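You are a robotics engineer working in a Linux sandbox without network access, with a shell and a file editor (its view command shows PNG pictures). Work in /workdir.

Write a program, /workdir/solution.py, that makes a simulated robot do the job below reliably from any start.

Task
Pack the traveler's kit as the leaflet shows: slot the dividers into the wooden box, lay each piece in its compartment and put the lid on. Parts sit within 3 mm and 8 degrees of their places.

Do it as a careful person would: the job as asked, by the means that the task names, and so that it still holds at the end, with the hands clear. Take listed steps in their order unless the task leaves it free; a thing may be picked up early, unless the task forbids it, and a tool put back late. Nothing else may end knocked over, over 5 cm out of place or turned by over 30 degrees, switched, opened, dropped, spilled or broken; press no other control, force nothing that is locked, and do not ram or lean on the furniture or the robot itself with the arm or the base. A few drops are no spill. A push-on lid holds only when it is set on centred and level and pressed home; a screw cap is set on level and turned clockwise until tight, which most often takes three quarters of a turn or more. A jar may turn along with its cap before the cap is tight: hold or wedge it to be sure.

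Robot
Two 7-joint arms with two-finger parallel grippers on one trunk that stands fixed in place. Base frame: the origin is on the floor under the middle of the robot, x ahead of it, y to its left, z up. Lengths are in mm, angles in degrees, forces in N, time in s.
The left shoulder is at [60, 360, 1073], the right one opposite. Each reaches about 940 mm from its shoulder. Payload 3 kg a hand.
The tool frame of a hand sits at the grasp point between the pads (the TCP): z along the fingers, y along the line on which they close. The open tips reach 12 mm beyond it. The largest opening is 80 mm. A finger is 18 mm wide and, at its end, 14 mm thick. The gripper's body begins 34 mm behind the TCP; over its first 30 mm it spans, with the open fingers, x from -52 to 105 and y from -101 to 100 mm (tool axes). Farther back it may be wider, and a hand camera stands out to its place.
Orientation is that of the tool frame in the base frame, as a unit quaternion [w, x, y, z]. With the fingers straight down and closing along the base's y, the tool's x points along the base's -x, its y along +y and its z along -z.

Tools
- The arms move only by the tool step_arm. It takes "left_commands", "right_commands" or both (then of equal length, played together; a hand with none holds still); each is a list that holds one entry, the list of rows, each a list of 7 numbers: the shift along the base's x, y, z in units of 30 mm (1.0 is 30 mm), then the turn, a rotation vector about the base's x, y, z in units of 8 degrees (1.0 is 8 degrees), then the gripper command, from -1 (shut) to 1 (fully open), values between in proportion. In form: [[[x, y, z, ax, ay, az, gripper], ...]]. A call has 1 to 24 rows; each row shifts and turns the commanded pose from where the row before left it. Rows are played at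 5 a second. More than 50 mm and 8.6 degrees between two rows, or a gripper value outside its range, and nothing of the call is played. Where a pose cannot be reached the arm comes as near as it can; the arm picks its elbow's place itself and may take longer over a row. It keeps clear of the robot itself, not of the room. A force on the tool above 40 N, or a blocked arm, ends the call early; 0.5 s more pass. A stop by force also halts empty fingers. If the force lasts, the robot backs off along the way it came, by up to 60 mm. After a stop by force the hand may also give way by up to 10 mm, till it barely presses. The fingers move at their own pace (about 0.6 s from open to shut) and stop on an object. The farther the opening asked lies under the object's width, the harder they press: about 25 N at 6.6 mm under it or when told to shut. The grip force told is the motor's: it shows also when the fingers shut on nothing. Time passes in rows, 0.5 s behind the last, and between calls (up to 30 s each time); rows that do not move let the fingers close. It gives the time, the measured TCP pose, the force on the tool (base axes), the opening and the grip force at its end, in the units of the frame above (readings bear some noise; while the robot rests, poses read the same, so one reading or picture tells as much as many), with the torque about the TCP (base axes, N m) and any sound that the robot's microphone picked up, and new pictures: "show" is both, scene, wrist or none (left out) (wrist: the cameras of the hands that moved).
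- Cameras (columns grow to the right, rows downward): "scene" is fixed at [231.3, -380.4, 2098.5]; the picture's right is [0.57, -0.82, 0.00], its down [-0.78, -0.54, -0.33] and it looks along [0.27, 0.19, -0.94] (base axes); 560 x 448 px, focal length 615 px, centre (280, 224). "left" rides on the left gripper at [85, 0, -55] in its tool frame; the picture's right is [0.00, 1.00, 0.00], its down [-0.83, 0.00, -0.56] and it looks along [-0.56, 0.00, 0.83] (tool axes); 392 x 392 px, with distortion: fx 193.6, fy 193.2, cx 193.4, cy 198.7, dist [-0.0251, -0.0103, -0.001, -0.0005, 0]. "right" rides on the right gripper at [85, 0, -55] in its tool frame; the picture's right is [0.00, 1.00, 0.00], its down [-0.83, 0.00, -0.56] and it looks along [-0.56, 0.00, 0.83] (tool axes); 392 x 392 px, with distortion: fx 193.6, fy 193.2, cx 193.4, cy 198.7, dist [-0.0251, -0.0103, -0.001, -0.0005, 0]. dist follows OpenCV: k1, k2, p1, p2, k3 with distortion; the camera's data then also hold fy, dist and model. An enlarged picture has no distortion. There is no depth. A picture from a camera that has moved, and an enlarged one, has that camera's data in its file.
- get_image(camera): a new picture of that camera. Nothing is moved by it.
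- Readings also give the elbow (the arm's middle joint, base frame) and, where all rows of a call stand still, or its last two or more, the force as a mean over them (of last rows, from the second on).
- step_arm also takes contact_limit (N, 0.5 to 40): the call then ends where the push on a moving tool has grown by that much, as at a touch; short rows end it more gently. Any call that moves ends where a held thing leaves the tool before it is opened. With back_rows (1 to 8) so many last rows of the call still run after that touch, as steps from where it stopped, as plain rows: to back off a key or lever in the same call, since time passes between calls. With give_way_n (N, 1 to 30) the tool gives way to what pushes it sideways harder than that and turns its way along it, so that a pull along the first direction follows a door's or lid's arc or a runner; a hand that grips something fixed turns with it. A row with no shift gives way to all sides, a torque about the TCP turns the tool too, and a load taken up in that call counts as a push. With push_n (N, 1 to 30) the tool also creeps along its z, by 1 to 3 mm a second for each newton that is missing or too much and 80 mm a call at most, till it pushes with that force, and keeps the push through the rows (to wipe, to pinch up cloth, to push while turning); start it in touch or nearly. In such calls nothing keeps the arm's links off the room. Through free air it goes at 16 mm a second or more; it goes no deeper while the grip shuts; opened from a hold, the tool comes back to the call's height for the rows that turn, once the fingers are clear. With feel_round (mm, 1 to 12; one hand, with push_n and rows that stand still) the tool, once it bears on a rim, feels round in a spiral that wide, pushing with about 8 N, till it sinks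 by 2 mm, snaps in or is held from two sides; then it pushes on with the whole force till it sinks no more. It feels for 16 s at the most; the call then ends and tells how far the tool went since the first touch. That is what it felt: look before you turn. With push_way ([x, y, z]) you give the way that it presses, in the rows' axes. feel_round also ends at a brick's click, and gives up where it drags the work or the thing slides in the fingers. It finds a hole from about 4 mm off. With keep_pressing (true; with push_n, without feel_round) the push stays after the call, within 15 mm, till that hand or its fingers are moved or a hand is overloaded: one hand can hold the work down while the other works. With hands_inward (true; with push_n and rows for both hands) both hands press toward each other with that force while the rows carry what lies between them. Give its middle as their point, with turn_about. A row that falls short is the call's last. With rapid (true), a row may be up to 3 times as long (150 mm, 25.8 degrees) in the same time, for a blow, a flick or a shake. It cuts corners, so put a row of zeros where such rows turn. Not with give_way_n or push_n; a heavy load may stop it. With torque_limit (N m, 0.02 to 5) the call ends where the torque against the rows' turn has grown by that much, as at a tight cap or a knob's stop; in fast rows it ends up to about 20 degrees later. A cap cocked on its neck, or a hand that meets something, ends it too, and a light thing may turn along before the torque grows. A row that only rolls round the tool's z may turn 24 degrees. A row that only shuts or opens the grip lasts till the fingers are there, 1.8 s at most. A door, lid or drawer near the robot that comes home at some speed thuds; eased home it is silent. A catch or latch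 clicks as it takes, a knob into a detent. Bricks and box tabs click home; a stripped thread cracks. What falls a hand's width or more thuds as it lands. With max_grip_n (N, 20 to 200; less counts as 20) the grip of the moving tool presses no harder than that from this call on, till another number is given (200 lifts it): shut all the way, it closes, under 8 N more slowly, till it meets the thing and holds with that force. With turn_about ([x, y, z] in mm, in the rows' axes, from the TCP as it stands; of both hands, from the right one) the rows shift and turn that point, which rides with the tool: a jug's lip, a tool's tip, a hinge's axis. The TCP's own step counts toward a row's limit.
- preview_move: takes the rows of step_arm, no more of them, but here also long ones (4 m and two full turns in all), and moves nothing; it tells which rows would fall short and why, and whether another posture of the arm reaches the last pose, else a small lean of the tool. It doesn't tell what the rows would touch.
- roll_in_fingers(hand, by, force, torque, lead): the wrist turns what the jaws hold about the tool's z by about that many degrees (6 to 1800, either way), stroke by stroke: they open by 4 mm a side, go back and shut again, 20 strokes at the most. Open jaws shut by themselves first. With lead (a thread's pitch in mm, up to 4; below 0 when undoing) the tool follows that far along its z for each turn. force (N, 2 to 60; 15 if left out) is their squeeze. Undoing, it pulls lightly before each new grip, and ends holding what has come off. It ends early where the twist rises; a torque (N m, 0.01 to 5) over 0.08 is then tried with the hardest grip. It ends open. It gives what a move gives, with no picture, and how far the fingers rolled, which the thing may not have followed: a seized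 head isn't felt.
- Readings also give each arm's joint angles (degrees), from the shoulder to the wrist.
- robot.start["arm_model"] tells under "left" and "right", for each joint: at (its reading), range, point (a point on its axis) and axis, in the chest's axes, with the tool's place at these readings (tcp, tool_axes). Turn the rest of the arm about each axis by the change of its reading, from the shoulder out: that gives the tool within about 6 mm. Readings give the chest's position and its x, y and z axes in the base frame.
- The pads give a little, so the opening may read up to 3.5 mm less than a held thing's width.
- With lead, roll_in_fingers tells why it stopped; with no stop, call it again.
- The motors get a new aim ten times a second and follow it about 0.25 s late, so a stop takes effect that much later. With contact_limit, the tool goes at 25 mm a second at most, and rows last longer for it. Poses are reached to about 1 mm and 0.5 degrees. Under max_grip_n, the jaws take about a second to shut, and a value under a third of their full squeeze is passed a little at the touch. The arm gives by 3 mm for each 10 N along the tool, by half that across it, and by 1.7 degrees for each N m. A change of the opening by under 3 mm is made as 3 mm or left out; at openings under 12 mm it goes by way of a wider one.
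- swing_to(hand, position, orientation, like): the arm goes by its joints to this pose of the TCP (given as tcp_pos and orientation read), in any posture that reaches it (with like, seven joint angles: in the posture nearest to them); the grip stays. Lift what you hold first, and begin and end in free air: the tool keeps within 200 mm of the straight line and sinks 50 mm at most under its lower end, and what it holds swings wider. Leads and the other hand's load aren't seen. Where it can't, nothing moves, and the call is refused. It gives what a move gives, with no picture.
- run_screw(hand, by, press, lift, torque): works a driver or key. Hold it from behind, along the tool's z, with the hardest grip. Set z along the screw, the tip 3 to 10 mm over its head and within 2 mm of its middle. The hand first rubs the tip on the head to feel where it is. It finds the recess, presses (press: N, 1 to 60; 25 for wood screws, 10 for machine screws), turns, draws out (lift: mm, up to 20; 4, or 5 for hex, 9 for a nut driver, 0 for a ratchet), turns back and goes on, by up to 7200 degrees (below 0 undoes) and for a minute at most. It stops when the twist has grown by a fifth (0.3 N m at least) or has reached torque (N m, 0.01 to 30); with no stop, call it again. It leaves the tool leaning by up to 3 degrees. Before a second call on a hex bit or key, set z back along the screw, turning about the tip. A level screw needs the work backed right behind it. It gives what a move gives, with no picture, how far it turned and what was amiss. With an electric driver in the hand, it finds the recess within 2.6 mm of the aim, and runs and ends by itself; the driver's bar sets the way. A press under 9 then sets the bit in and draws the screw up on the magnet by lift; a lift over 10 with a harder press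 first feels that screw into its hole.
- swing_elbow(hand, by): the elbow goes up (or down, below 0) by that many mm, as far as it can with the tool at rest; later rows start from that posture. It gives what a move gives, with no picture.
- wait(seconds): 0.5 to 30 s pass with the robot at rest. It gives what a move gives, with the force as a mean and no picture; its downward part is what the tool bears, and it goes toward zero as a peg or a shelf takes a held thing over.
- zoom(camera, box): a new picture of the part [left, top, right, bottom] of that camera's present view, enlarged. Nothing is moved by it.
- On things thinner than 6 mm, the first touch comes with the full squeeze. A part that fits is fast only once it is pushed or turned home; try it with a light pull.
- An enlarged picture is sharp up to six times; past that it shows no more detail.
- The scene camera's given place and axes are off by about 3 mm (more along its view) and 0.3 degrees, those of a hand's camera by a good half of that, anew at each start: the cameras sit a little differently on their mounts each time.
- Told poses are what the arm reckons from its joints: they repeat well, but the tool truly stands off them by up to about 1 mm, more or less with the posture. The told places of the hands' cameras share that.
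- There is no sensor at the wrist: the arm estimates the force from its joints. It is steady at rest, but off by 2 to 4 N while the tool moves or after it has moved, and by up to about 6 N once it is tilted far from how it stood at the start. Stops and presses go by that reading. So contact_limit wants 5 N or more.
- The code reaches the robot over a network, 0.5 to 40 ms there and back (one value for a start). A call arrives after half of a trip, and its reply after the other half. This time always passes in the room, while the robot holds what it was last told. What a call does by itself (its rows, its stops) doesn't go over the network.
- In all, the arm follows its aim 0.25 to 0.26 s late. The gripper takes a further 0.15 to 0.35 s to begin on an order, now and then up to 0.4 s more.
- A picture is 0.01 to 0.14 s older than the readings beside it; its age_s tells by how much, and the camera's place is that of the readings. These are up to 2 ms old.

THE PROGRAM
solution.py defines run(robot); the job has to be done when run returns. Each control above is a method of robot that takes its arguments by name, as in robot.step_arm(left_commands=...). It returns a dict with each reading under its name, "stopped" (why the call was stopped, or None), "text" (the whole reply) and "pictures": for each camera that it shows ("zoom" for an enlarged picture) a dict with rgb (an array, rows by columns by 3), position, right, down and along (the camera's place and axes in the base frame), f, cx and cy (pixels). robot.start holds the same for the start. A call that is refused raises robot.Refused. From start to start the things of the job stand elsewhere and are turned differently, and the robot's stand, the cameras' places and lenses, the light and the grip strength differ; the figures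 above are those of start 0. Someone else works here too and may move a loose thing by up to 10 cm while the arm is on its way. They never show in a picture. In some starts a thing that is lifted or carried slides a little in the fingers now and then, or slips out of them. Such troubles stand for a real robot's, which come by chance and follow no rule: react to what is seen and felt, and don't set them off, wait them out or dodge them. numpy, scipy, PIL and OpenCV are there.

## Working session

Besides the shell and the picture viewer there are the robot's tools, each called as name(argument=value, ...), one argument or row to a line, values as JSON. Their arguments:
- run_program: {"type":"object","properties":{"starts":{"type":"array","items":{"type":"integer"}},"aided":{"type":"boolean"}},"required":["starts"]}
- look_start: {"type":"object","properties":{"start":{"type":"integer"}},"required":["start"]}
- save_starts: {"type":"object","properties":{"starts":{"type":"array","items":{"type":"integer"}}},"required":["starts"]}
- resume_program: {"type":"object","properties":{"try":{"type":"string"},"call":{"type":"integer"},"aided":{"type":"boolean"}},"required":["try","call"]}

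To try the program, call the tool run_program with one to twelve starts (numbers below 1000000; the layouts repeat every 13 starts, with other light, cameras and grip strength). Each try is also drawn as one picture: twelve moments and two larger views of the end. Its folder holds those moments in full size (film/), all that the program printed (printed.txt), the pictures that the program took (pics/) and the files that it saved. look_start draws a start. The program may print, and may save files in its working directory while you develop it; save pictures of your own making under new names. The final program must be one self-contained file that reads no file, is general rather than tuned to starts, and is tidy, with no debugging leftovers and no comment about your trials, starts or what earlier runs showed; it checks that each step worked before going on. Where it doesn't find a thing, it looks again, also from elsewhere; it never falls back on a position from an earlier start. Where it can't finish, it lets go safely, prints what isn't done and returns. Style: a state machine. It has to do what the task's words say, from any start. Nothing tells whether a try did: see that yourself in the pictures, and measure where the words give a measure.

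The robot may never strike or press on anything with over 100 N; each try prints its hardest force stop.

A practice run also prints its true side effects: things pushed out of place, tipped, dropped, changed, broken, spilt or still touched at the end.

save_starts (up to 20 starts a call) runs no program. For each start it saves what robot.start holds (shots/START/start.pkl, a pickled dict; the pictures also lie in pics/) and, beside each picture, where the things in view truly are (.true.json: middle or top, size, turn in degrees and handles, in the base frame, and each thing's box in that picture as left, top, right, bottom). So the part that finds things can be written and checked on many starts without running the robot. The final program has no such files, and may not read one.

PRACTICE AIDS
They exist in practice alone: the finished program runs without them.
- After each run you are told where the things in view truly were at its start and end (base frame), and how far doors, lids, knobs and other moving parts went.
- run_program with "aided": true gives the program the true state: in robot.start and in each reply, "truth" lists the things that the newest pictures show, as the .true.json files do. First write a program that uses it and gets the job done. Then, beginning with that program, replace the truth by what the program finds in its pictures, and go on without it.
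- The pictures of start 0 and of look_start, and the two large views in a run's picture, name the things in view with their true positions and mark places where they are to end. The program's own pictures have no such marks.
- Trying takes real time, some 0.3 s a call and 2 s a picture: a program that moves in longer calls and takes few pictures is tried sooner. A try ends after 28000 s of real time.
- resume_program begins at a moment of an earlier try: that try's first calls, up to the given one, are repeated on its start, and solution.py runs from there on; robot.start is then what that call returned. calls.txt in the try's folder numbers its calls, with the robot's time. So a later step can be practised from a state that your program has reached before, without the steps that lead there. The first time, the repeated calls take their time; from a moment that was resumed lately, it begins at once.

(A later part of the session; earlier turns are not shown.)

```bash
cd /workdir; sed -n 381,732p dev/p5.py
```

```text
        if self.attempts[self.name] > MOST_ATTEMPTS:
            return self.finish
        if self.name != "lid":
            self.inspect(self.name)
        return self.plan_clearing if clearing else self.plan_packing

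    def plan_packing(self):
        """Finds a way to take the thing straight to its place."""
        name = self.name
        self.move = self.world.packing(name)
        if not self.move:
            return self.plan_clearing
        self.use(self.move.hand)
        if name == "lid" and not self.arm.calibrated:
            self.world.poses[name] = self.calibrate_on(name, self.world.poses[name])[1]
            return self.plan_packing
        if name in DIVIDERS:
            self.deliver = self.hand_over if lies_flat(self.world.poses[name]) else self.level
        else:
            self.deliver = self.fit_lid if name == "lid" else self.lay
        return self.fetch

    def plan_clearing(self):
        """Finds a way to get a piece to a better spot, or names another that has to go first."""
        name, world = self.name, self.world
        if name in PIECES and not inside(world.poses["box"], world.poses[name]):
            self.move = world.staging(name, self.box_goal)
            if self.move:
                self.deliver = self.stage
                return self.fetch
            ways = world.fetching(name)
            if not ways and self.box_goal is None and self.doubts["room"] < 2 and world.without("box").fetching(name):
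                self.doubts["room"] += 1
                self.box_goal, self.to_clear = world.box_goal(self.todo, name) or (None, [])
                if self.box_goal is not None:
                    return self.choose
            self.move = world.pulling(name) if not ways or self.doubts["way"] else None
            if self.move:
                self.arranged = self.box_goal is None
                return self.drag
        if name == "first short divider" and world.packing(twin := "second short divider"):
            world.poses[name], world.poses[twin] = world.poses[twin], world.poses[name]
            self.left_at[twin] = self.left_at.pop(name, world.poses[twin])
            return self.choose
        blocker = world.blocker(name)
        if not blocker:
            self.doubts["way"] += 1
            raise Setback(f"no way to the {name} was found")
        self.to_clear[:0] = [blocker, name] if self.box_goal is not None else [blocker]
        return self.choose

    def slide_box(self):
        """Pulls the box by a wall to where all its places can be reached."""
        self.use("right")
        arm = self.arm
        self.arm.travel(self.vantage(self.world.poses["box"][:3, 3], 170, 0))
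        self.check_box()
        move = self.world.sliding(self.box_goal)
        if not move:
            raise Setback("no way to the box was found")
        arm.opening = move.opening
        self.arm.travel(aloft(move.take))
        self.check_box(8, leniency=0.25)
        if arm.touch(move.take, 8) > 2.5 or not 3 < arm.grip(0) < 8:
            raise Setback("the fingers did not get the box's wall")
        arm.move(move.leave, 6, 1.5)
        arm.grip(move.opening)
        self.set_box(self.box_goal)
        self.box_goal = None
        self.arm.travel(self.vantage(self.world.poses["box"][:3, 3], 170, 0))
        self.check_box(15, 8)
        return self.choose

    def hover(self):
        """Goes over the thing at hand and sees once more that it is there; returns its pose and the tool's for it."""
        arm, name, move = self.arm, self.name, self.move
        pose = self.world.poses[name]
        arm.opening = max(move.opening, 40)
        self.arm.travel(aloft(shifted(move.take, 35 * UP)))
        view = arm.look(corners_of(name, pose), 0.25)
        shift, turn = (0, 5) if name in DIVIDERS else 5, 4 if KINDS[name].turn else 0
        seen, quality = fit([view], name, pose, shift, turn, screens=self.screens(name))
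        self.require(name, quality + 0.1)
        if name in PIECES and end_sign([view], name, seen) < 0:
            raise Setback(f"the {name} lies the other way round")
        arm.opening = move.opening
        take = seen @ inverse(pose) @ move.take
        arm.move(shifted(take, 18 * UP), 20)
        return seen, take

    def grasp(self):
        """Shuts the fingers on the thing at hand; returns its pose in the tool frame."""
        arm, name = self.arm, self.name
        seen, take = self.hover()
        if arm.touch(take, 10) > (4 if lies_flat(seen) else 2.5):
            raise Setback(f"the fingers met something on their way down to the {name}")
        if arm.grip(0) < (15 if lies_flat(seen) else 1):
            raise Setback(f"the fingers found no {name}")
        face = upper_face(seen) if lies_flat(seen) else frame()
        return seated(name, inverse(arm.pose) @ seen @ face) @ inverse(face)

    def fetch(self):
        """Grasps the thing at hand and lifts it."""
        arm, name, held = self.arm, self.name, self.grasp()
        if self.deliver == self.lay:
            self.first_sight = self.sight_held(held)
        self.held, self.taken_at, self.hitches = held, arm.pose, 0
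        in_box = inside(self.world.poses["box"], self.world.poses.pop(name))
        arm.rise(15, 5)
        if self.deliver == self.level and in_box and not self.box_stands():
            arm.touch(self.taken_at, 10)
            self.let_go(16)
            raise Setback(f"the {name} is wedged in the box")
        return self.deliver

    def hand_over(self):
        """Turns the fallen divider upright with the left hand, and has the right one take it from above."""
        left, right, name = self.left, self.right, self.name
        lay_at = self.taken_at @ self.held
        if lean_of(face := lay_at @ upper_face(lay_at)) > 28:  # drawn off what it leans on, it falls flat
            self.taken_at = shifted(self.taken_at, 14 * unit(face[:3, 2] * (1, 1, 0)))
            return self.put_back
        left.travel(upright(*OFFER[:3, 3], -60), 25)
        left.swing(OFFER, left.joints)
        if (left.pose @ self.held)[2, 2] < 0:
            left.roll(-180)
        pinch, standing = self.move, left.pose @ self.held
        self.move = self.world.having(**{name: standing}).packing(name, giver=left.pose) or pinch
        if self.move is pinch:
            raise Setback(f"no way to take the {name} over was found")
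        self.arm, self.world.poses[name] = right, standing
        try:
            right.travel(shifted(self.move.take, 120 * UP))
            held = self.grasp()
        except Setback:
            right.grip(30)
            right.rise(120)
            self.move = pinch
            self.use("left")
            raise
        finally:
            del self.world.poses[name]
        left.grip(40, 3)
        self.held, self.taken_at = held, laid_on(lay_at[2, 3], lay_at) @ inverse(held)
        left.move(left.aim @ frame((0, 0, -120)), 25)
        right.move(shifted(right.aim, (0, -120, 0)), 25)
        left.travel(upright(*PARK["left"], 0))
        return self.level

    def drag(self):
        """Presses the fingertips on a piece and draws it along."""
        arm, name, move = self.arm, self.name, self.move
        pose = self.world.poses[name]
        arm.opening = move.opening
        self.arm.travel(shifted(move.take, 12 * UP))
        if not 1.5 < arm.touch(shifted(move.take, -12 * UP), 5, 3) < 16.5:
            raise Setback(f"the fingertips did not meet the {name}")
        arm.press(move.leave @ inverse(move.take) @ shifted(move.take, (arm.aim[2, 3] - move.take[2, 3]) * UP), 8)
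        self.world.poses[name] = laid_on(pose[2, 3], arm.pose @ inverse(move.take) @ pose)
        arm.rise(12, 6)
        return self.choose

    def stage(self):
        """Sets the held piece down where it can be taken better."""
        arm, leave = self.arm, self.move.leave
        self.arm.travel(shifted(leave, 15 * UP), 25)
        arm.touch(shifted(leave, 0.5 * UP), 6)
        self.let_go(self.move.opening)
        self.world.poses[self.name] = laid_on(TABLE, self.world.poses[self.name])
        return self.choose

    def level(self):
        """Stands the held divider on a wall of the box: that squares it in the fingers and tells how low it hangs."""
        self.attempts[self.name] += 1
        if self.attempts[self.name] > MOST_ATTEMPTS:
            return self.finish
        place, box = self.place_of_held(), self.world.poses["box"]
        spots = grid([0], [-70.5, 70.5], [RIM]) if self.name == "long divider" else grid([-115.5, 115.5], [0], [RIM])
        wall = min((shifted(place, spot - place[:3, 3]) for spot in apply(box, spots)),
                   key=lambda wall: strain("right", self.tool_for(wall)) + reach_to(wall) / 1000)
        self.arm.travel(self.tool_for(wall, 28), 25)
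        hang = self.arm.touch(self.tool_for(wall, -12), 12) - 12
        if not -8 < hang < 10:
            raise Setback(f"the {self.name} did not meet the box's wall")
        self.held = self.held @ frame((0, 0, -hang))
        return self.slot

    def slot(self):
        """Brings the held divider in askew, straightens it under the rim and lowers it into its slots."""
        arm, name = self.arm, self.name
        skew = (20 if name == "long divider" else 26) * np.sign(winding(arm.hand, self.move.leave))
        self.arm.travel(self.tool_for(self.place_of_held(), 62, skew) @ frame((-22, 0, 0)), 25)
        if self.follow_divider() > 1.5:
            return self.level
        self.check_box()
        place = self.place_of_held()
        arm.move(self.tool_for(place, 46, skew), 10, 4)
        if arm.touch(self.tool_for(place, UNDER_RIM, skew), 6) > 2:
            return self.level
        turns = skew * np.linspace(1, 0, 13) ** 1.5
        arm.follow([self.tool_for(place, UNDER_RIM, turn) for turn in turns])
        for aside in (0, 1.2, -1.2):
            if not self.line_up():
                break
            place = self.place_of_held() @ frame((0, aside, 0))
            arm.move(self.tool_for(place, 26))
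            short = arm.touch(self.tool_for(place, -5), 9, 3) - 5
            if short > 3:
                arm.move(self.tool_for(place, UNDER_RIM), 5)
                if self.box_stands():
                    continue
                short = arm.touch(self.tool_for(place, -8), 20, 3) - 8  # it is stuck, and the box came up with it
            self.let_go(16)
            self.world.poses[name] = place
            if short < 3:
                self.done_with(name)
            return self.choose
        arm.follow([self.tool_for(self.place_of_held(), UNDER_RIM, turn) for turn in turns[::-1]])
        return self.level

    def lay(self):
        """Lowers the held piece into its compartment as far as the fingers fit, and lets it go."""
        arm, name = self.arm, self.name
        self.arm.travel(aloft(self.tool_for(self.place_of_held())), 25)
        self.follow_piece()
        self.check_box()
        pose, place = arm.pose @ self.held, self.place_of_held()
        middle = apply(pose, (0, 0, KINDS[name].size[2] / 2))
        turn = wrap(yaw_of(place) - yaw_of(pose))
        release = frame(place[:3, 3], turn) @ frame(-middle) @ arm.pose
        release[:3, :3] = upright(0, 0, 0, twist_of(release))[:3, :3]
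        release[2, 3] = place[2, 3] + KINDS[name].size[2] - HOLDS[name][0] + TIP + HOLDS[name][1]
        arm.move(shifted(release, (TABLE + RIM + TIP + 16 - release[2, 3]) * UP), 10)
        arm.touch(release, 6)
        self.let_go(KINDS[name].size[1] + 1.5 if name != "key" else 14)
        self.done_with(name)
        arm.rise(25, 10)
        return self.choose

    def verify(self):
        """Measures how a packed thing lies, and has it set right if it is off."""
        name = self.name = self.unchecked[0]
        self.arm.travel(aloft(self.arm.aim))
        self.arm.opening = 80
        self.arm.travel(self.vantage(self.world.place(name)[:3, 3], 140 if name in PIECES else 170))
        place = self.sight_place(name)
        pose, quality = self.pinpoint(name, place)
        if quality < SEEN - 0.1:
            self.not_done(name)
            raise Setback(f"the {name} is not in its compartment")
        off = inverse(place) @ pose
        if name in DIVIDERS:
            error = sideways(name, off) / 4
        else:
            error = max(np.linalg.norm(off[:2, 3]) / 3, abs(yaw_of(off)) / 8 * ("tape" not in name))
        place, retake = self.world.place(name), name in DIVIDERS or name in LIES_ON
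        self.world.poses[name], self.move = place @ off, None
        exacting = name in PIECES and self.corrections[name] < 3
        if error > ((0.7 if name in self.passed else 0.6) if exacting else 1):
            self.corrections[name] += 1
            if self.corrections[name] > MOST_ATTEMPTS / 2:
                return self.finish
            stubborn = "tin" in name and self.corrections[name] > 1  # a tin may follow the fingers' turn only in part
            turn = yaw_of(off) * (1 if "tape" in name else -1 if stubborn else 0)
            goals = between(place @ frame(yaw=turn), place @ off, 3)[:2]  # all the way, or else half of it
            self.move = self.world.packing(name) if retake else self.world.dragging(name, goals)
        if self.move and retake:
            self.not_done(name)
        elif self.move:
            self.unchecked += self.on_top(name)
            return self.drag
        elif error > 1:
            raise Setback(f"the {name} can't be reached in its compartment")
        else:
            self.passed.add(self.unchecked.pop(0))
        return self.choose

    def fit_lid(self):
        """Lowers the lid onto the box till it is felt to be home."""
        arm = self.arm
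        for _ in range(3):
            self.arm.travel(self.world.peephole(arm.hand, self.tool_for(self.place_of_held(), 35), self.held), 20)
            self.held = self.sight_held(self.held)[1]
            self.check_box()
            place = self.place_of_held()
            arm.move(self.tool_for(place, 16), 15)
            arm.move(self.tool_for(place, 11), 15)
            if arm.touch(self.tool_for(place, -4), 9, 3) - 4 < 2:
                self.let_go(self.move.opening)
                self.world.poses["lid"] = place
                return self.verify_lid
            arm.move(self.tool_for(place, 20), 5)
        raise Setback("the lid did not go home")

    def verify_lid(self):
        """Sees whether the lid lies level on the box; if not, it is taken up again."""
        arm, place = self.arm, self.world.poses["lid"]
        arm.rise(30, 10)
        arm.opening = 80
        self.arm.travel(self.vantage(place[:3, 3], 190, 0))
        pose, quality = fit([arm.look(corners_of("lid", place), 0.1)], "lid", place, 6, 3, 7, 3)
        off = inverse(place) @ pose
        if quality < SEEN:
            raise Setback("the lid is not on the box")
        self.world.poses["lid"] = pose
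        if off[2, 3] < 3 and lean_of(off) < 1.5:
            self.todo.remove("lid")
        return self.choose

    def put_back(self):
        self.set_down()
        return self.survey

    def recover(self):
        """Gets clear after a setback, and finds out whether the fingers still hold their thing."""
        arm, name = self.arm, self.name
        self.setbacks[name] += 1
        excess = sum(self.setbacks.values()) - MOST_SETBACKS
        if excess > 0:
            return self.finish if excess < 3 else None
        if self.held is not None and arm.grip(0, 3) < 1:
            self.let_go(self.move.opening)
            if name in PIECES and np.linalg.norm((self.world.poses[name] - self.world.place(name))[:2, 3]) < 25:
                self.done_with(name)
                return self.choose
        if self.held is None:
            arm.grip(max(arm.width + 8, arm.opening) if arm.opening < 1 else arm.opening)
        arm.move(aloft(arm.aim), 10)
        if self.held is None:
            return self.survey
        self.hitches += 1
        return self.survey if name in DIVIDERS and arm is self.right else self.put_back

    def finish(self):
        """Frees the hand and takes it out of the way."""
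        if self.held is not None:
            self.set_down()
        self.park()
        return None


def run(robot):
    packer = Packer(robot)
    state = packer.begin
    while state:
        try:
            state = state()
        except (Setback, robot.Refused) as setback:
            print(f"Setback: {setback}.")
            state = packer.recover
    if packer.todo or packer.unchecked:
        print("Not done:", ", ".join(packer.unchecked + packer.todo))
```

```bash
cd /workdir; cat dev/p3.py
```

```text
# --------------------------------------------------------------------------------- planning

SHOULDERS = {"left": np.array([60.0, 360.0, 1073.0]), "right": np.array([60.0, -360.0, 1073.0])}
UPPER_ARM, FOREARM, ELBOW_CRANK = 326.5, 392.5, 12.1
WRIST_OFFSET, HAND_LENGTH = 88.0, 207.0
WRIST_MIDDLE, WRIST_RANGE = {"left": 45.0, "right": -45.0}, 164.0
FINGERS_DOWN = np.diag([-1.0, 1.0, -1.0])
TIP, PAD = 12.0, 5.0
WALL_GAP = 20.0  # between the table and the wall on its right
EASY_LEAN = 18.0  # close in, a stronger lean straightens the wrist, which then rolls freely

HOLDS = {  # how far the fingertips reach down from a thing's top, and how far over its place it is let go
    "bee tin": (9, 10), "tree tin": (9, 10), "teal tape": (7, 6), "red tape": (8, 1),
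    "stamp box": (6, 9), "pink tickets": (6, 9), "manila tags": (6, 12), "key": (7, 5),
    **{name: (11, 0) for name in DIVIDERS},
}


def upright(x, y, z, yaw):
    pose = frame((x, y, z), yaw)
    pose[:3, :3] = pose[:3, :3] @ FINGERS_DOWN
    return pose


def tool_poses(tips, yaws, tilts=0.0):
    """Poses with the pads over the tips and their lowest edge at that height; tilt is about the closing line."""
    yaws, tilts, _ = np.broadcast_arrays(np.atleast_1d(yaws), tilts, np.atleast_2d(tips)[:, 0])
    tools = np.tile(np.eye(4), (len(yaws), 1, 1))
    turns = Rotation.from_euler("ZY", np.column_stack([yaws, -tilts]), degrees=True)
    tools[:, :3, :3] = turns.as_matrix() @ FINGERS_DOWN
    tools[:, :3, 3] = tips - PAD * tools[:, :3, 2] * [1, 1, 0]
    tools[:, 2, 3] += -TIP * tools[:, 2, 2] + 9 * np.abs(tools[:, 2, 0])
    return tools


def twist_of(tools):
    """How far the tools are turned about the vertical, whatever their lean."""
    return np.degrees(np.arctan2(-tools[..., 1, 0] - tools[..., 0, 1], tools[..., 1, 1] - tools[..., 0, 0]))


def swing_of(tool):
    """The tool's lean as a level rotation vector."""
    return unit(np.cross(tool[:3, 2], UP)) * lean_of(tool)


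def eased(tool, lean):
    """The pose set more upright, so that it leans by no more than that."""
    tool = tool.copy()
    tool[:3, :3] = rotation_matrix(-unit(swing_of(tool)) * max(lean_of(tool) - lean, 0)) @ tool[:3, :3]
    return tool


def winding(hand, tools):
    """About how far the last joint is turned from the middle of its range."""
    return wrap(bearing(hand, tools[..., :3, 3]) - twist_of(tools) - WRIST_MIDDLE[hand])


def wrist_of(hand, tools):
    """The wrist, with the elbow up: its centre, its turn from the middle of its range, its roll and its bend."""
    axis = tools[..., :3, 2]
    flange = tools[..., :3, 3] - HAND_LENGTH * axis - SHOULDERS[hand]
    forearm = unit(flange * [1, 1, 0])
    for share in (1, 0.6, 0.6, 0.6, 0):
        out = unit(forearm - (forearm * axis).sum(-1, keepdims=True) * axis)
        centre = flange - WRIST_OFFSET * out
        far = np.linalg.norm(centre, axis=-1, keepdims=True)
        droop = np.arccos(np.clip((far ** 2 + FOREARM ** 2 - UPPER_ARM ** 2) / (2 * far * FOREARM), -1, 1))
        slope = np.arcsin(centre[..., 2:] / far) - droop - np.radians(ELBOW_CRANK)
        ahead = unit(centre * [1, 1, 0])
        forearm = forearm + share * (ahead * np.cos(slope) + UP * np.sin(slope) - forearm)
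    turn = np.degrees(np.arctan2((out * tools[..., :3, 1]).sum(-1), -(out * tools[..., :3, 0]).sum(-1)))
    roll = np.degrees(np.arccos(np.clip((np.cross(axis, out) * np.cross(ahead, UP)).sum(-1), -1, 1)))
    bend = np.degrees(np.arctan2((forearm * out).sum(-1), (forearm * axis).sum(-1)))
    return centre + SHOULDERS[hand], wrap(turn - WRIST_MIDDLE[hand]), roll, bend


def strain(hand, tools, spare=0.0):
    """How hard the poses are for the arm: 0 where they are easy, infinite where they are out of its range."""
    centre, turn, roll, bend = wrist_of(hand, tools)
    slack = UPPER_ARM + FOREARM - np.linalg.norm(centre - SHOULDERS[hand], axis=-1)
    play = np.where(np.abs(winding(hand, tools)) < 170, WRIST_RANGE - np.abs(turn), 0)
    cost = np.maximum(1 - slack / 15, 0) + np.maximum(1 - play / 60, 0) + np.maximum(1 - bend / 15, 0) + roll / 100
    return np.where((slack > 1 + spare) & (play > 10 + spare + roll / 3) & (roll < 50), cost, np.inf)


def hand_points(opening):
    """Points on the surface of the hand, in the tool frame."""
    def shell(x, y, z):
        points = grid(span(*x, 6), span(*y, 6), span(*z, 6))
        return points[np.isin(points[:, 0], x) | np.isin(points[:, 1], y) | (points[:, 2] == z[1])]

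    finger = grid(span(-9, 9, 4.5), span(0, 1, 0.34), span(-34, TIP, 4))
    finger[:, 1] = opening / 2 + finger[:, 1] * (14.3 + 0.6 * np.maximum(-3.7 - finger[:, 2], 0))
    link = [at_height(disc(96), z) for z in (-110, -150, -210)]
    return np.vstack([finger, finger * [1, -1, 1], shell((-22, 22), (-101, 101), (-76, -34)),
                      shell((-52, -22), (-16, 16), (-80, -44)), shell((22, 108), (-22, 22), (-80, -45)),
                      grid([-30, 30], [-98, 98], [-90, -110]), grid([-25, 25], [-95], [-110, -150]), *link])


def clear(relief, hand, tools, opening, stride=1):
    """Which poses keep the hand and the wrist above the relief; with a stride it is only a quick first check."""
    def above(points):
        return (points[..., 2] > relief[cells_of(points)]).all(-1)

    points = hand_points(opening)[::stride] @ tools[:, :3, :3].transpose(0, 2, 1) + tools[:, None, :3, 3]
    centre, _, _, bend = wrist_of(hand, tools)
    radii = np.where(bend[:, None] < 11, (62, 170, 62), 62)  # a straight wrist may roll far out to the side
    return above(points) & above(centre[:, None] + radii[:, None] * unit(grid([-1, 0, 1], [-1, 0, 1], [-1, 0])))


@dataclass
class Move:
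    """One way to move a thing: where the tool takes it and where it leaves it."""
    hand: str
    take: np.ndarray
    leave: np.ndarray
    opening: float
    cost: float


class World:
    """Where the things were last seen, and what the arms can do with them from there."""

    def __init__(self, poses, borders):
        self.poses = poses
        points = cell_points(TABLE)
        past = {side: apply(inverse(pose), points)[:, 0].reshape(SHAPE) for side, pose in borders.items()}
        self.inset = -np.max(list(past.values()), axis=0)
        self.wall = borders["right"][1, 3] - WALL_GAP
        leaflet = np.clip(1.5 * (past["far"] + 4), 0, 300)
        self.room = np.float32(TABLE + 1 + leaflet + 999 * (past["right"] > WALL_GAP - 5))

    def having(self, **poses):
        """A copy in which some things stand elsewhere, or with None are gone."""
        other = copy.copy(self)
        other.poses = {name: pose for name, pose in {**self.poses, **poses}.items() if pose is not None}
        return other

    def without(self, *names):
        return self.having(**dict.fromkeys(names))

    def place(self, name):
        return self.poses["box"] @ PLACES[name]

    def relief(self, margin):
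        """For each cell, the height that the hand has to keep above."""
        solids = []
        for name, pose in self.poses.items():
            for x, y, length, width, bottom, top in KINDS[name].blocks:
                grown = length + 2 * margin, width + 2 * margin
                outline = disc(grown[0]) if KINDS[name].round else oblong(*grown, x, y)
                corners = apply(pose, np.vstack([at_height(outline, bottom), at_height(outline, top)]))
                solids.append((corners[:, 2].max() + 2, cv2.convexHull(np.float32(corners[:, :2]))[:, 0]))
        relief = np.zeros(SHAPE, np.float32)
        for top, outline in sorted(solids, key=lambda solid: solid[0]):
            paint(relief, outline, top)
        return np.maximum(relief, self.room)

    def effort(self, hand, tools, opening, spare=0.0):
        """The strain of the poses, raised where the hand passes close to something and infinite where it hits."""
        cost = strain(hand, tools, spare)
        hard, soft = self.relief(2.5 + spare / 2), self.relief(7)
        for relief, stride, penalty in ((hard, 23, np.inf), (hard, 1, np.inf), (soft, 1, 0.7)):
            open_ones = np.flatnonzero(np.isfinite(cost))
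            cost[open_ones[~clear(relief, hand, tools[open_ones], opening, stride)]] += penalty
        return cost

    def passable(self, tools, start, goal, opening):
        """From which of the poses the right hand can go along with a thing, all the way from start to goal."""
        stops = between(start, goal, int(np.linalg.norm((goal - start)[:3, 3]) / 8) + 3) @ inverse(start)
        on_way = (stops @ tools[:, None]).reshape(-1, 4, 4)
        return clear(self.relief(2.5), "right", on_way, opening).reshape(-1, len(stops)).all(1)

    def packing(self, name, spare=(0.0, 0.0), giver=None):
        """The best way to take a thing straight to its place in the box, or None.

        spare is for each end of the way; giver is the pose of the other hand, if that holds the thing.
        """
        if lies_flat(self.poses[name]):
            return self.pinching(name)
        holds, opening = packing_holds(name)
        takes = np.vstack([self.poses[name] @ frame(yaw=yaw) @ holds for yaw in own_turns(name)])
        leaves = np.tile(self.place(name) @ holds, (len(takes) // len(holds), 1, 1))
        under = [LIES_ON[name]] if name in LIES_ON and inside(self.poses["box"], self.poses[name]) else []
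        ground = self.poses[name][2, 3] + max(KINDS[name].size[2] - 6.5, 0) if under else TABLE
        takes[:, 2, 3] += np.maximum(ground + 1.2 - lowest_tip(takes), 0)
        moves = []
        for hand in hands_for(name):
            cost = self.without(*self.poses).effort(hand, leaves, opening, spare[1]) + np.abs(takes[:, 2, 0]) * 5
            if name == "lid":  # best not turned end for end, and held with the camera over the far long side
                cost += 2 * (leaves[:, :3, 1] @ self.place(name)[:3, 1]) ** 2
                cost += 3 * (np.abs(wrap(twist_of(leaves) - twist_of(takes))) > 90)
                cost += 4 * (leaves[:, :3, 0] @ heading(bearing(hand, self.place(name)[:3, 3])) < 0.3)
            if giver is not None:
                cost[np.linalg.norm(takes[:, :2, 3] - giver[:2, 3], axis=1) < 65] = np.inf
            open_ones = np.isfinite(cost)
            cost[open_ones] += self.without(name, *under).effort(hand, takes[open_ones], opening, spare[0])
            best = cost.argmin()
            moves += [Move(hand, takes[best], leaves[best], opening, cost[best])] * bool(np.isfinite(cost[best]))
        return min(moves, key=lambda move: move.cost, default=None)

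    def pinching(self, name):
        """The best way for the left hand to take a flat divider by its edges, at one end, or None."""
        pose, opening = self.poses[name], 31
        face = frame(apply(pose, (0, 0, 11)), yaw_of(pose), -np.degrees(np.arcsin(pose[2, 0])))
        ends, yaws, tilts, insets, heights = grid((0, 180), (0, 180), (0, 15, 30), (10, 5, 0), (-4, -2, 0, 1)).T
        tips = heading(ends) * (KINDS[name].size[0] / 2 - insets[:, None]) + heights[:, None] * UP
        takes = face @ tool_poses(tips, ends + yaws, np.where(yaws, tilts, -tilts))  # leaning away from the rest of it
        cost = self.without(name).effort("left", takes, opening) + tilts / 15 - insets / 8 + heights / 3
        take = shifted(takes[cost.argmin()], -2 * UP)  # so that the tips brush what it lies on
        return Move("left", take, take, opening, cost.min()) if np.isfinite(cost.min()) else None

    def fetching(self, name, spare=0.0):
        """The ways to take a piece off the table, however awkward, as (cost, tool, opening, twist), best first.

        twist is how far the closing jaws will turn the piece.
        """
        kind, pose, ways = KINDS[name], self.poses[name], []
        length, width, height = kind.size
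        if kind.round:
            sides = [(np.arange(0, 360, 10), 0, length + 10, (-5, 0, 5))]
        elif name == "key":
            sides = [(np.array([0, 180]), 0, 22, (-8, 0, 8))]
        else:
            sides = [(turn + np.array([0, 180]), twist,
                      across / np.cos(np.radians(twist)) + 18 * np.tan(np.radians(abs(twist))) + 10,
                      span(-along / 2 + 11, along / 2 - 11, 12) if twist == 0 else (-5, 0, 5))
                     for turn, along, across in ((0, length, width), (90, width, length))
                     for twist in (0, -12, 12, -24, 24, -36, 36)]
        others = self.without(name)
        relief = others.relief(2.5)
        for turns, twist, opening, offsets in sides:
            if opening > 80:
                continue
            turn, tilt, offset, depth = grid(turns + twist, np.arange(-45, 46, 3), offsets, (0, 4)).T
            tip = max(pose[2, 3] + height - 13, TABLE + 2.5) if name != "key" else max(pose[2, 3] - 2, TABLE + 1.2)
            tips = at_height(pose[:2, 3] + offset[:, None] * heading(yaw_of(pose) + turn)[:, :2], tip)
            tips[:, 2] += depth * (name != "key")
            tools = tool_poses(tips, yaw_of(pose) + turn, tilt)
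            cost = np.abs(tilt) / 12 + np.abs(offset) / (6 if kind.round else 20) + depth / 8 + abs(twist) / 12
            cost += strain("right", tools, spare)
            chosen = cheapest(cost, len(cost))
            chosen = chosen[clear(relief, "right", tools[chosen], opening, 23)][:500]
            cost = cost[chosen] + others.effort("right", tools[chosen], opening, spare)
            ways += [(c, tool, opening, twist) for c, tool in zip(cost, tools[chosen]) if np.isfinite(c)]
        return sorted(ways, key=lambda way: way[0])

    def staging(self, name, later=None):
        """A way to move a piece to a free spot from which it can be packed, or None.

        later is the box's pose to come, whose way there has to stay free.
        """
        ways = self.fetching(name)
        if not ways:
            return None
        cost, take, opening, twist = ways[0]
        squared = self.poses[name] @ frame(yaw=twist)
        leave = eased(take, max(EASY_LEAN, lean_of(take) - 24))  # the piece then comes down edge first
        lowest = min(corners_of(name, leave @ inverse(take) @ squared)[:, 2].min(), lowest_tip(leave) - 1.5)
        grasp = inverse(frame((*squared[:2, 3], lowest), yaw_of(squared))) @ leave
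        others = self.without(name)
        then = others if later is None else others.having(box=later)
        free = np.uint8((others.relief(0) < TABLE + 2) & (self.inset > 0))
        for pose in [] if later is None else between(self.poses["box"], later):
            paint(free, footprint("box", pose), 0)
        room = cv2.distanceTransform(free, cv2.DIST_L2, 5)[::5, ::5].ravel() * CELL - KINDS[name].size[0] / 2
        spots = cell_points(TABLE).reshape(*SHAPE, 3)[::5, ::5].reshape(-1, 3)
        far = np.linalg.norm(spots[:, :2] - SHOULDERS["right"][:2], axis=1)
        merit = np.minimum(room, 45) - 0.05 * np.linalg.norm(spots - self.poses[name][:3, 3], axis=1)
        merit[(room < 14) | (far > 785) | (far < 570 + 7 * lean_of(leave)) | (spots[:, 1] > 0)] = -np.inf
        for _ in range(90):
            spot = spots[merit.argmax()]
            if not np.isfinite(merit.max()):
                break
            merit[np.linalg.norm(spots - spot, axis=1) < 20] = -np.inf
            turns = np.array([0, -15, 15, -30, 30] + ([] if lean_of(take) > 10 else [-60, 60, -90, 90, -135, 135]))
            turns = turns + bearing("right", spot) - bearing("right", take[:3, 3])
            poses = np.array([frame(spot, yaw_of(squared) + turn) for turn in turns])
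            leaves = poses @ grasp
            costs = others.effort("right", leaves, opening, 3) + np.arange(len(turns)) * 0.05
            for i in np.argsort(costs)[:4]:
                if np.isfinite(costs[i]) and then.having(**{name: poses[i]}).packing(name, (5, 0)):
                    return Move("right", take, leaves[i], opening, cost + costs[i])
        return None

    def dragging(self, name, goals, finger=0):
        """The best way to draw a piece by its top, with the fingertips, to one of the goals, or None.

        With finger 1 or -1 only that one presses on it, and the hand stays off to the side.
        """
        pose = self.poses[name]
        astride = name == LIES_ON["key"] and inside(self.poses["box"], self.poses.get("key", frame()))
        others = self.without(name, *["key"] * astride)
        opening = 60 if finger else 20 if astride or "tin" in name else 14
        tips = finger * (opening / 2 + np.array([0, 14])) if finger else (-21, 21)
        yaws = np.arange(0, 360, 180 if astride else 15)
        ways = (0, -45, -90, -135) if pose[1, 3] < self.wall + 70 else (0,)  # outwards, or round towards the wall
        leads = (0,) if finger and "tape" in name else (0, 4, 8)  # one finger on a ring's wall would tip it up
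        yaws, tilts, ways, leads = grid(yaws, np.arange(0, 41, 5), ways, leads).T
        takes = tool_poses((0, 0, 0), yaw_of(pose) + yaws)
        outwards = tilts[:, None] * heading(bearing("right", pose[:3, 3]) + ways - 90)
        takes[:, :3, :3] = rotation_matrix(outwards) @ takes[:, :3, :3]
        corners = grid([-9, 9], tips, [TIP]) @ takes[:, :3, :3].transpose(0, 2, 1)
        lowest = corners[..., 2:] < corners[..., 2:].min(1, keepdims=True) + 1
        takes[:, :3, 3] = apply(pose, (0, 0, KINDS[name].size[2])) - (corners * lowest).sum(1) / lowest.sum(1)
        takes[:, :3, 3] += leads[:, None] * unit((goals[0] - pose)[:3, 3] * (1, 1, 0))  # towards the open
        cost = tilts / 12 + leads / 4 + others.effort("right", takes, opening)
        takes, cost = takes[np.isfinite(cost)], cost[np.isfinite(cost)]
        for goal in goals if len(takes) else ():
            halfway, leaves = (at @ inverse(pose) @ takes for at in between(pose, goal, 3)[1:])
            total = cost + sum(others.effort("right", tools, opening) for tools in (halfway, leaves)) / 2
            total[np.abs(winding("right", takes) - winding("right", leaves)) > 190] = np.inf
            chosen = cheapest(total, 30)
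            for best in chosen[others.passable(takes[chosen], pose, goal, opening)]:
                return Move("right", takes[best], leaves[best], opening, total[best])
        return None

    def pulling(self, name):
        """A way to draw a piece that the jaws can't get round out into the open, or None."""
        pose = self.poses[name]
        taken = (self.without(name).relief(3) > TABLE + 2) | (self.inset < 0)
        room = cv2.distanceTransform(np.uint8(~taken), cv2.DIST_L2, 5) * CELL
        ranked, outline = [], apply(pose, rim(KINDS[name].outline(1), 0, 5)[:, :3])
        for length, way in grid((30, 45, 70, 100, 140), np.arange(0, 360, 10)):
            goal = shifted(pose, length * heading(way))
            ahead = outline + np.linspace(0, length, 8)[1:, None, None] * heading(way)
            far = reach_to(goal)
            if not taken[cells_of(ahead)].any() and far < max(reach_to(pose) - 15, 780):
                space = min(room[cells_of(goal[:2, 3])], 80) + min(goal[1, 3] - self.wall, 140)
                ranked.append((length / 3 + max(far - 780, 0) - space, length, goal))
        ranked.sort(key=lambda entry: entry[0])
        goals = [goal for i, (_, length, goal) in enumerate(ranked) if sum(e[1] == length for e in ranked[:i]) < 3]
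        moves = (self.dragging(name, goals, finger) for finger in (0, 1, -1) if goals)
        return next(filter(None, moves), None)

    def blocker(self, name):
        """A loose piece that has to go before this thing can be moved, or None."""
        box, place = self.poses["box"], self.poses[name][:3, 3]
        loose = [other for other in PIECES
                 if other != name and other in self.poses and not inside(box, self.poses[other])]
        loose.sort(key=lambda other: np.linalg.norm(self.poses[other][:3, 3] - place) + 200 * (other == "key"))
        for count in range(1, len(loose) + 1):
            then = self.without(*loose[:count])
            if then.packing(name) or name in PIECES and (then.staging if then.fetching(name) else then.pulling)(name):
                return next((other for other in loose[count - 1::-1] if self.fetching(other)), None)
        return None

    def sliding(self, goal):
        """The best way to pull the box by a wall to the goal, or None."""
        box = self.poses["box"]
        spots = [(x, 70.5 * side, 0) for x in (-80, -40, 0, 40, 80) for side in (-1, 1)]
        spots += [(115.5 * side, y, 90) for y in (-35, 0, 35) for side in (-1, 1)]
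        spots = np.vstack([spots, spots + np.array([0, 0, 180])])
        holds = tool_poses(at_height(spots[:, :2], RIM - 11), spots[:, 2])
        takes, leaves = box @ holds, goal @ holds
        pull = unit(leaves[:, :2, 3] - takes[:, :2, 3])
        arm = takes[:, :2, 3] - box[:2, 3]
        cost = np.abs(arm[:, 0] * pull[:, 1] - arm[:, 1] * pull[:, 0]) / 60 + np.linalg.norm(arm, axis=1) / 100
        cost += self.without("box").effort("right", takes, 24) + self.without("box").effort("right", leaves, 24)
        cost[np.abs(winding("right", takes) - winding("right", leaves)) > 120] = np.inf
        best = cost.argmin()
        return Move("right", takes[best], leaves[best], 24, cost[best]) if np.isfinite(cost[best]) else None

    def peephole(self, hand, over, held):
        """A pose of the hand, near the one over the box, from which its camera sees the box past the held lid."""
        box, edges = self.poses["box"], rim(KINDS["box"].outline(), RIM, 4)
        points, tangents = apply(box, edges[:, :3]), edges[:, 3:6] @ box[:3, :3].T

        def merit(tool):
            corners = corners_of("lid", tool @ held)
            grazes = (corners[:, 2] < self.room[cells_of(corners)] + 15).any()
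            if grazes or np.isinf(self.effort(hand, tool[None], KNOB, 3)):
                return -1
            rays = points - apply(tool, CAMERA_PLACE)  # an edge tells most where it is near and seen from above
            sharpness = 100 * unit(rays)[:, 2] / np.linalg.norm(np.cross(tangents, rays), axis=1)
            seen = in_sight(tool, points, [(tool @ held, KINDS["lid"].blocks)])
            return min(*((seen * sharpness ** 2) @ np.abs(edges[:, 3:5])), 2)

        ways = grid((110, 150), bearing(hand, over[:3, 3]) + np.array([180, 150, 210, 120, 240, 90, 270]))
        return max((shifted(over, length * heading(way)) for length, way in ways), key=merit)

    def serves(self, names, spare=0.0):
        """Whether, with the box where it is, each of these things can be got to its place."""
        return (all(self.packing(name, (spare, spare)) for name in names if name not in PIECES)
                and not self.hindered(names, spare))

    def hindered(self, names, spare=0.0):
        """The pieces among these that can't be taken or can't be laid in, whatever other pieces are cleared away."""
        def able(name):
            laying = strain("right", self.place(name) @ packing_holds(name)[0], spare).min()
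            alone = self.without(*(other for other in PIECES if other != name))
            return np.isfinite(laying) and (alone.packing(name) or alone.fetching(name) or alone.pulling(name))
        return [name for name in names if name in PIECES and not able(name)]

    def box_goal(self, names, wanted=None):
        """Where to pull the box so that it serves these things, with the pieces to clear away first, or None.

        There it also leaves the hand room to fetch the wanted piece.
        """
        box = self.poses["box"]
        steps = grid(np.arange(-152, 81, 8), np.arange(-140, 141, 10), np.arange(-45, 46, 5))
        goals = np.tile(box, (len(steps), 1, 1))
        goals[:, :3, :3] = Rotation.from_euler("z", steps[:, 2], degrees=True).as_matrix() @ box[:3, :3]
        goals[:, :2, 3] += steps[:, :2]
        way = np.linalg.norm(steps[:, :2], axis=1)
        cost = way / 100 + np.abs(steps[:, 2]) / 50 + 0.5 * (way > 47) + 0.5 * (np.abs(steps[:, 2]) > 27)
        for name in names:
            holds = packing_holds(name)[0]
            starts = np.array([self.poses[name] @ frame(yaw=yaw) @ holds for yaw in own_turns(name)])
            open_ones = np.flatnonzero(np.isfinite(cost))
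            least = np.full(len(open_ones), np.inf)
            for hand in hands_for(name):
                for hold in holds[np.isfinite(strain(hand, starts)).any(0) | (name in PIECES)]:
                    leaves = goals[open_ones] @ (PLACES[name] @ hold)
                    least = np.minimum(least, strain(hand, leaves, 5) + 5 * abs(hold[2, 0]))
            cost[open_ones] += least * (0.5 if name == "lid" else 0.15)
        steps, goals, cost = (array[np.isfinite(cost)] for array in (steps, goals, cost))
        corners = goals[:, None, :3, :3] @ at_height(KINDS["box"].outline(), 0)[..., None]
        cost[self.inset[cells_of(corners[..., 0] + goals[:, None, :3, 3])].min(1) < 12] = np.inf
        in_way = {name: swept(box, steps, name, pose) for name, pose in self.poses.items()
                  if name != "box" and not inside(box, pose)}
        for name, hit in in_way.items():
            cost[hit] += 1.5 if name in PIECES and name != "key" and self.fetching(name) else np.inf
        for _, take, opening, _ in self.without("box").fetching(wanted)[:1] if wanted else []:
            hand = apply(take, hand_points(opening))
            cost[gap(box, steps, hand[hand[:, 2] < TABLE + RIM + 3]) < 7] = np.inf
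        for _ in range(60):
            if not len(cost) or not np.isfinite(cost.min()):
                break
            best = cost.argmin()
            cleared = [name for name, hit in in_way.items() if hit[best]]
            then = self.having(box=goals[best], **dict.fromkeys(cleared))
            rest = [name for name in names if name not in cleared]
            if all(then.packing(name, (3, 3)) for name in rest if name not in PIECES):
                stuck = then.hindered(rest, 3)
                movable = "key" not in stuck and all(self.fetching(name) for name in stuck)
                if movable and self.without(*cleared).sliding(goals[best]):
                    return goals[best], cleared + stuck
            cost[(np.abs(steps - steps[best]) < (9, 11, 6)).all(1)] = np.inf
        return None


def cheapest(costs, count):
    """The indices of so many of the finite costs at most, the lowest first."""
    return np.argsort(costs)[:min(np.isfinite(costs).sum(), count)]


def bearing(hand, points):
    way = points - SHOULDERS[hand]
    return np.degrees(np.arctan2(way[..., 1], way[..., 0]))


def reach_to(pose):
    return float(np.linalg.norm(pose[:2, 3] - SHOULDERS["right"][:2]))


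def lowest_tip(tools):
    return tools[..., 2, 3] + TIP * tools[..., 2, 2] - 9 * np.abs(tools[..., 2, 0])


def inside(box, pose):
    return bool((np.abs(apply(inverse(box), pose[:3, 3])[:2]) < (118, 73)).all())


def between(start, end, count=6):
    turn = wrap(yaw_of(end) - yaw_of(start))
    return [frame(start[:3, 3] + share * (end[:3, 3] - start[:3, 3]), yaw_of(start) + share * turn)
            for share in np.linspace(0, 1, count)]


def gap(box, steps, points):
    """For each step (x, y, turn) of the box, how far it then is from the nearest of the points."""
    way = heading(yaw_of(box) + steps[:, 2])
    x, y = (points[:, :2] - box[:2, 3] - steps[:, None, :2]).transpose(2, 0, 1)
    along, across = x * way[:, :1] + y * way[:, 1:2], y * way[:, :1] - x * way[:, 1:2]
    return np.maximum(np.abs(along) - 118.5, np.abs(across) - 73.5).min(1)


def swept(box, steps, name, pose):
    """For each step of the box, whether it comes too close to that thing on its way."""
    points = np.vstack([apply(pose, rim(KINDS[name].outline(), 0, 8)[:, :3])[:, :2], footprint(name, pose)[:4]])
    least = min(8.0, gap(box, np.zeros((1, 3)), points)[0] - 1.5)
    return np.any([gap(box, steps * share, points) < least for share in (0.15, 0.3, 0.5, 0.75, 1)], axis=0)


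def hands_for(name):
    return ("left", "right") if name == "lid" else ("right",)


def own_turns(name):
    """The turns that leave a thing looking the same."""
    if "tape" in name:
        return np.arange(0, 360, 15)
    return (0, 180) if "short" in name or name == "lid" else (0,)


def packing_holds(name):
    """The tool poses, in a thing's own frame, with which it can be set into the box, and the opening for them."""
    length, width, height = KINDS[name].size
    if name == "lid":
        yaws, tilts = grid(np.arange(0, 360, 10), (-16, -22, -28, -34)).T  # so the camera sees past it
        return tool_poses((0, 0, KNOB_TOP - 16), yaws, tilts), KNOB + 16
    tip = height - HOLDS[name][0]
    if name in DIVIDERS:
        yaws, tilts = grid((0, 180), (0, -6, 6, -12, -18)).T
        return tool_poses(heading(yaws) * (86 - length / 2) + (0, 0, tip), yaws, tilts), 16
    if KINDS[name].round:
        return tool_poses((0, 0, tip), (45, 135, 225, 315)), length + 10
    return tool_poses((1 if name == "key" else 0, 0, tip), (0, 180)), 14 if name == "key" else width + 10
```

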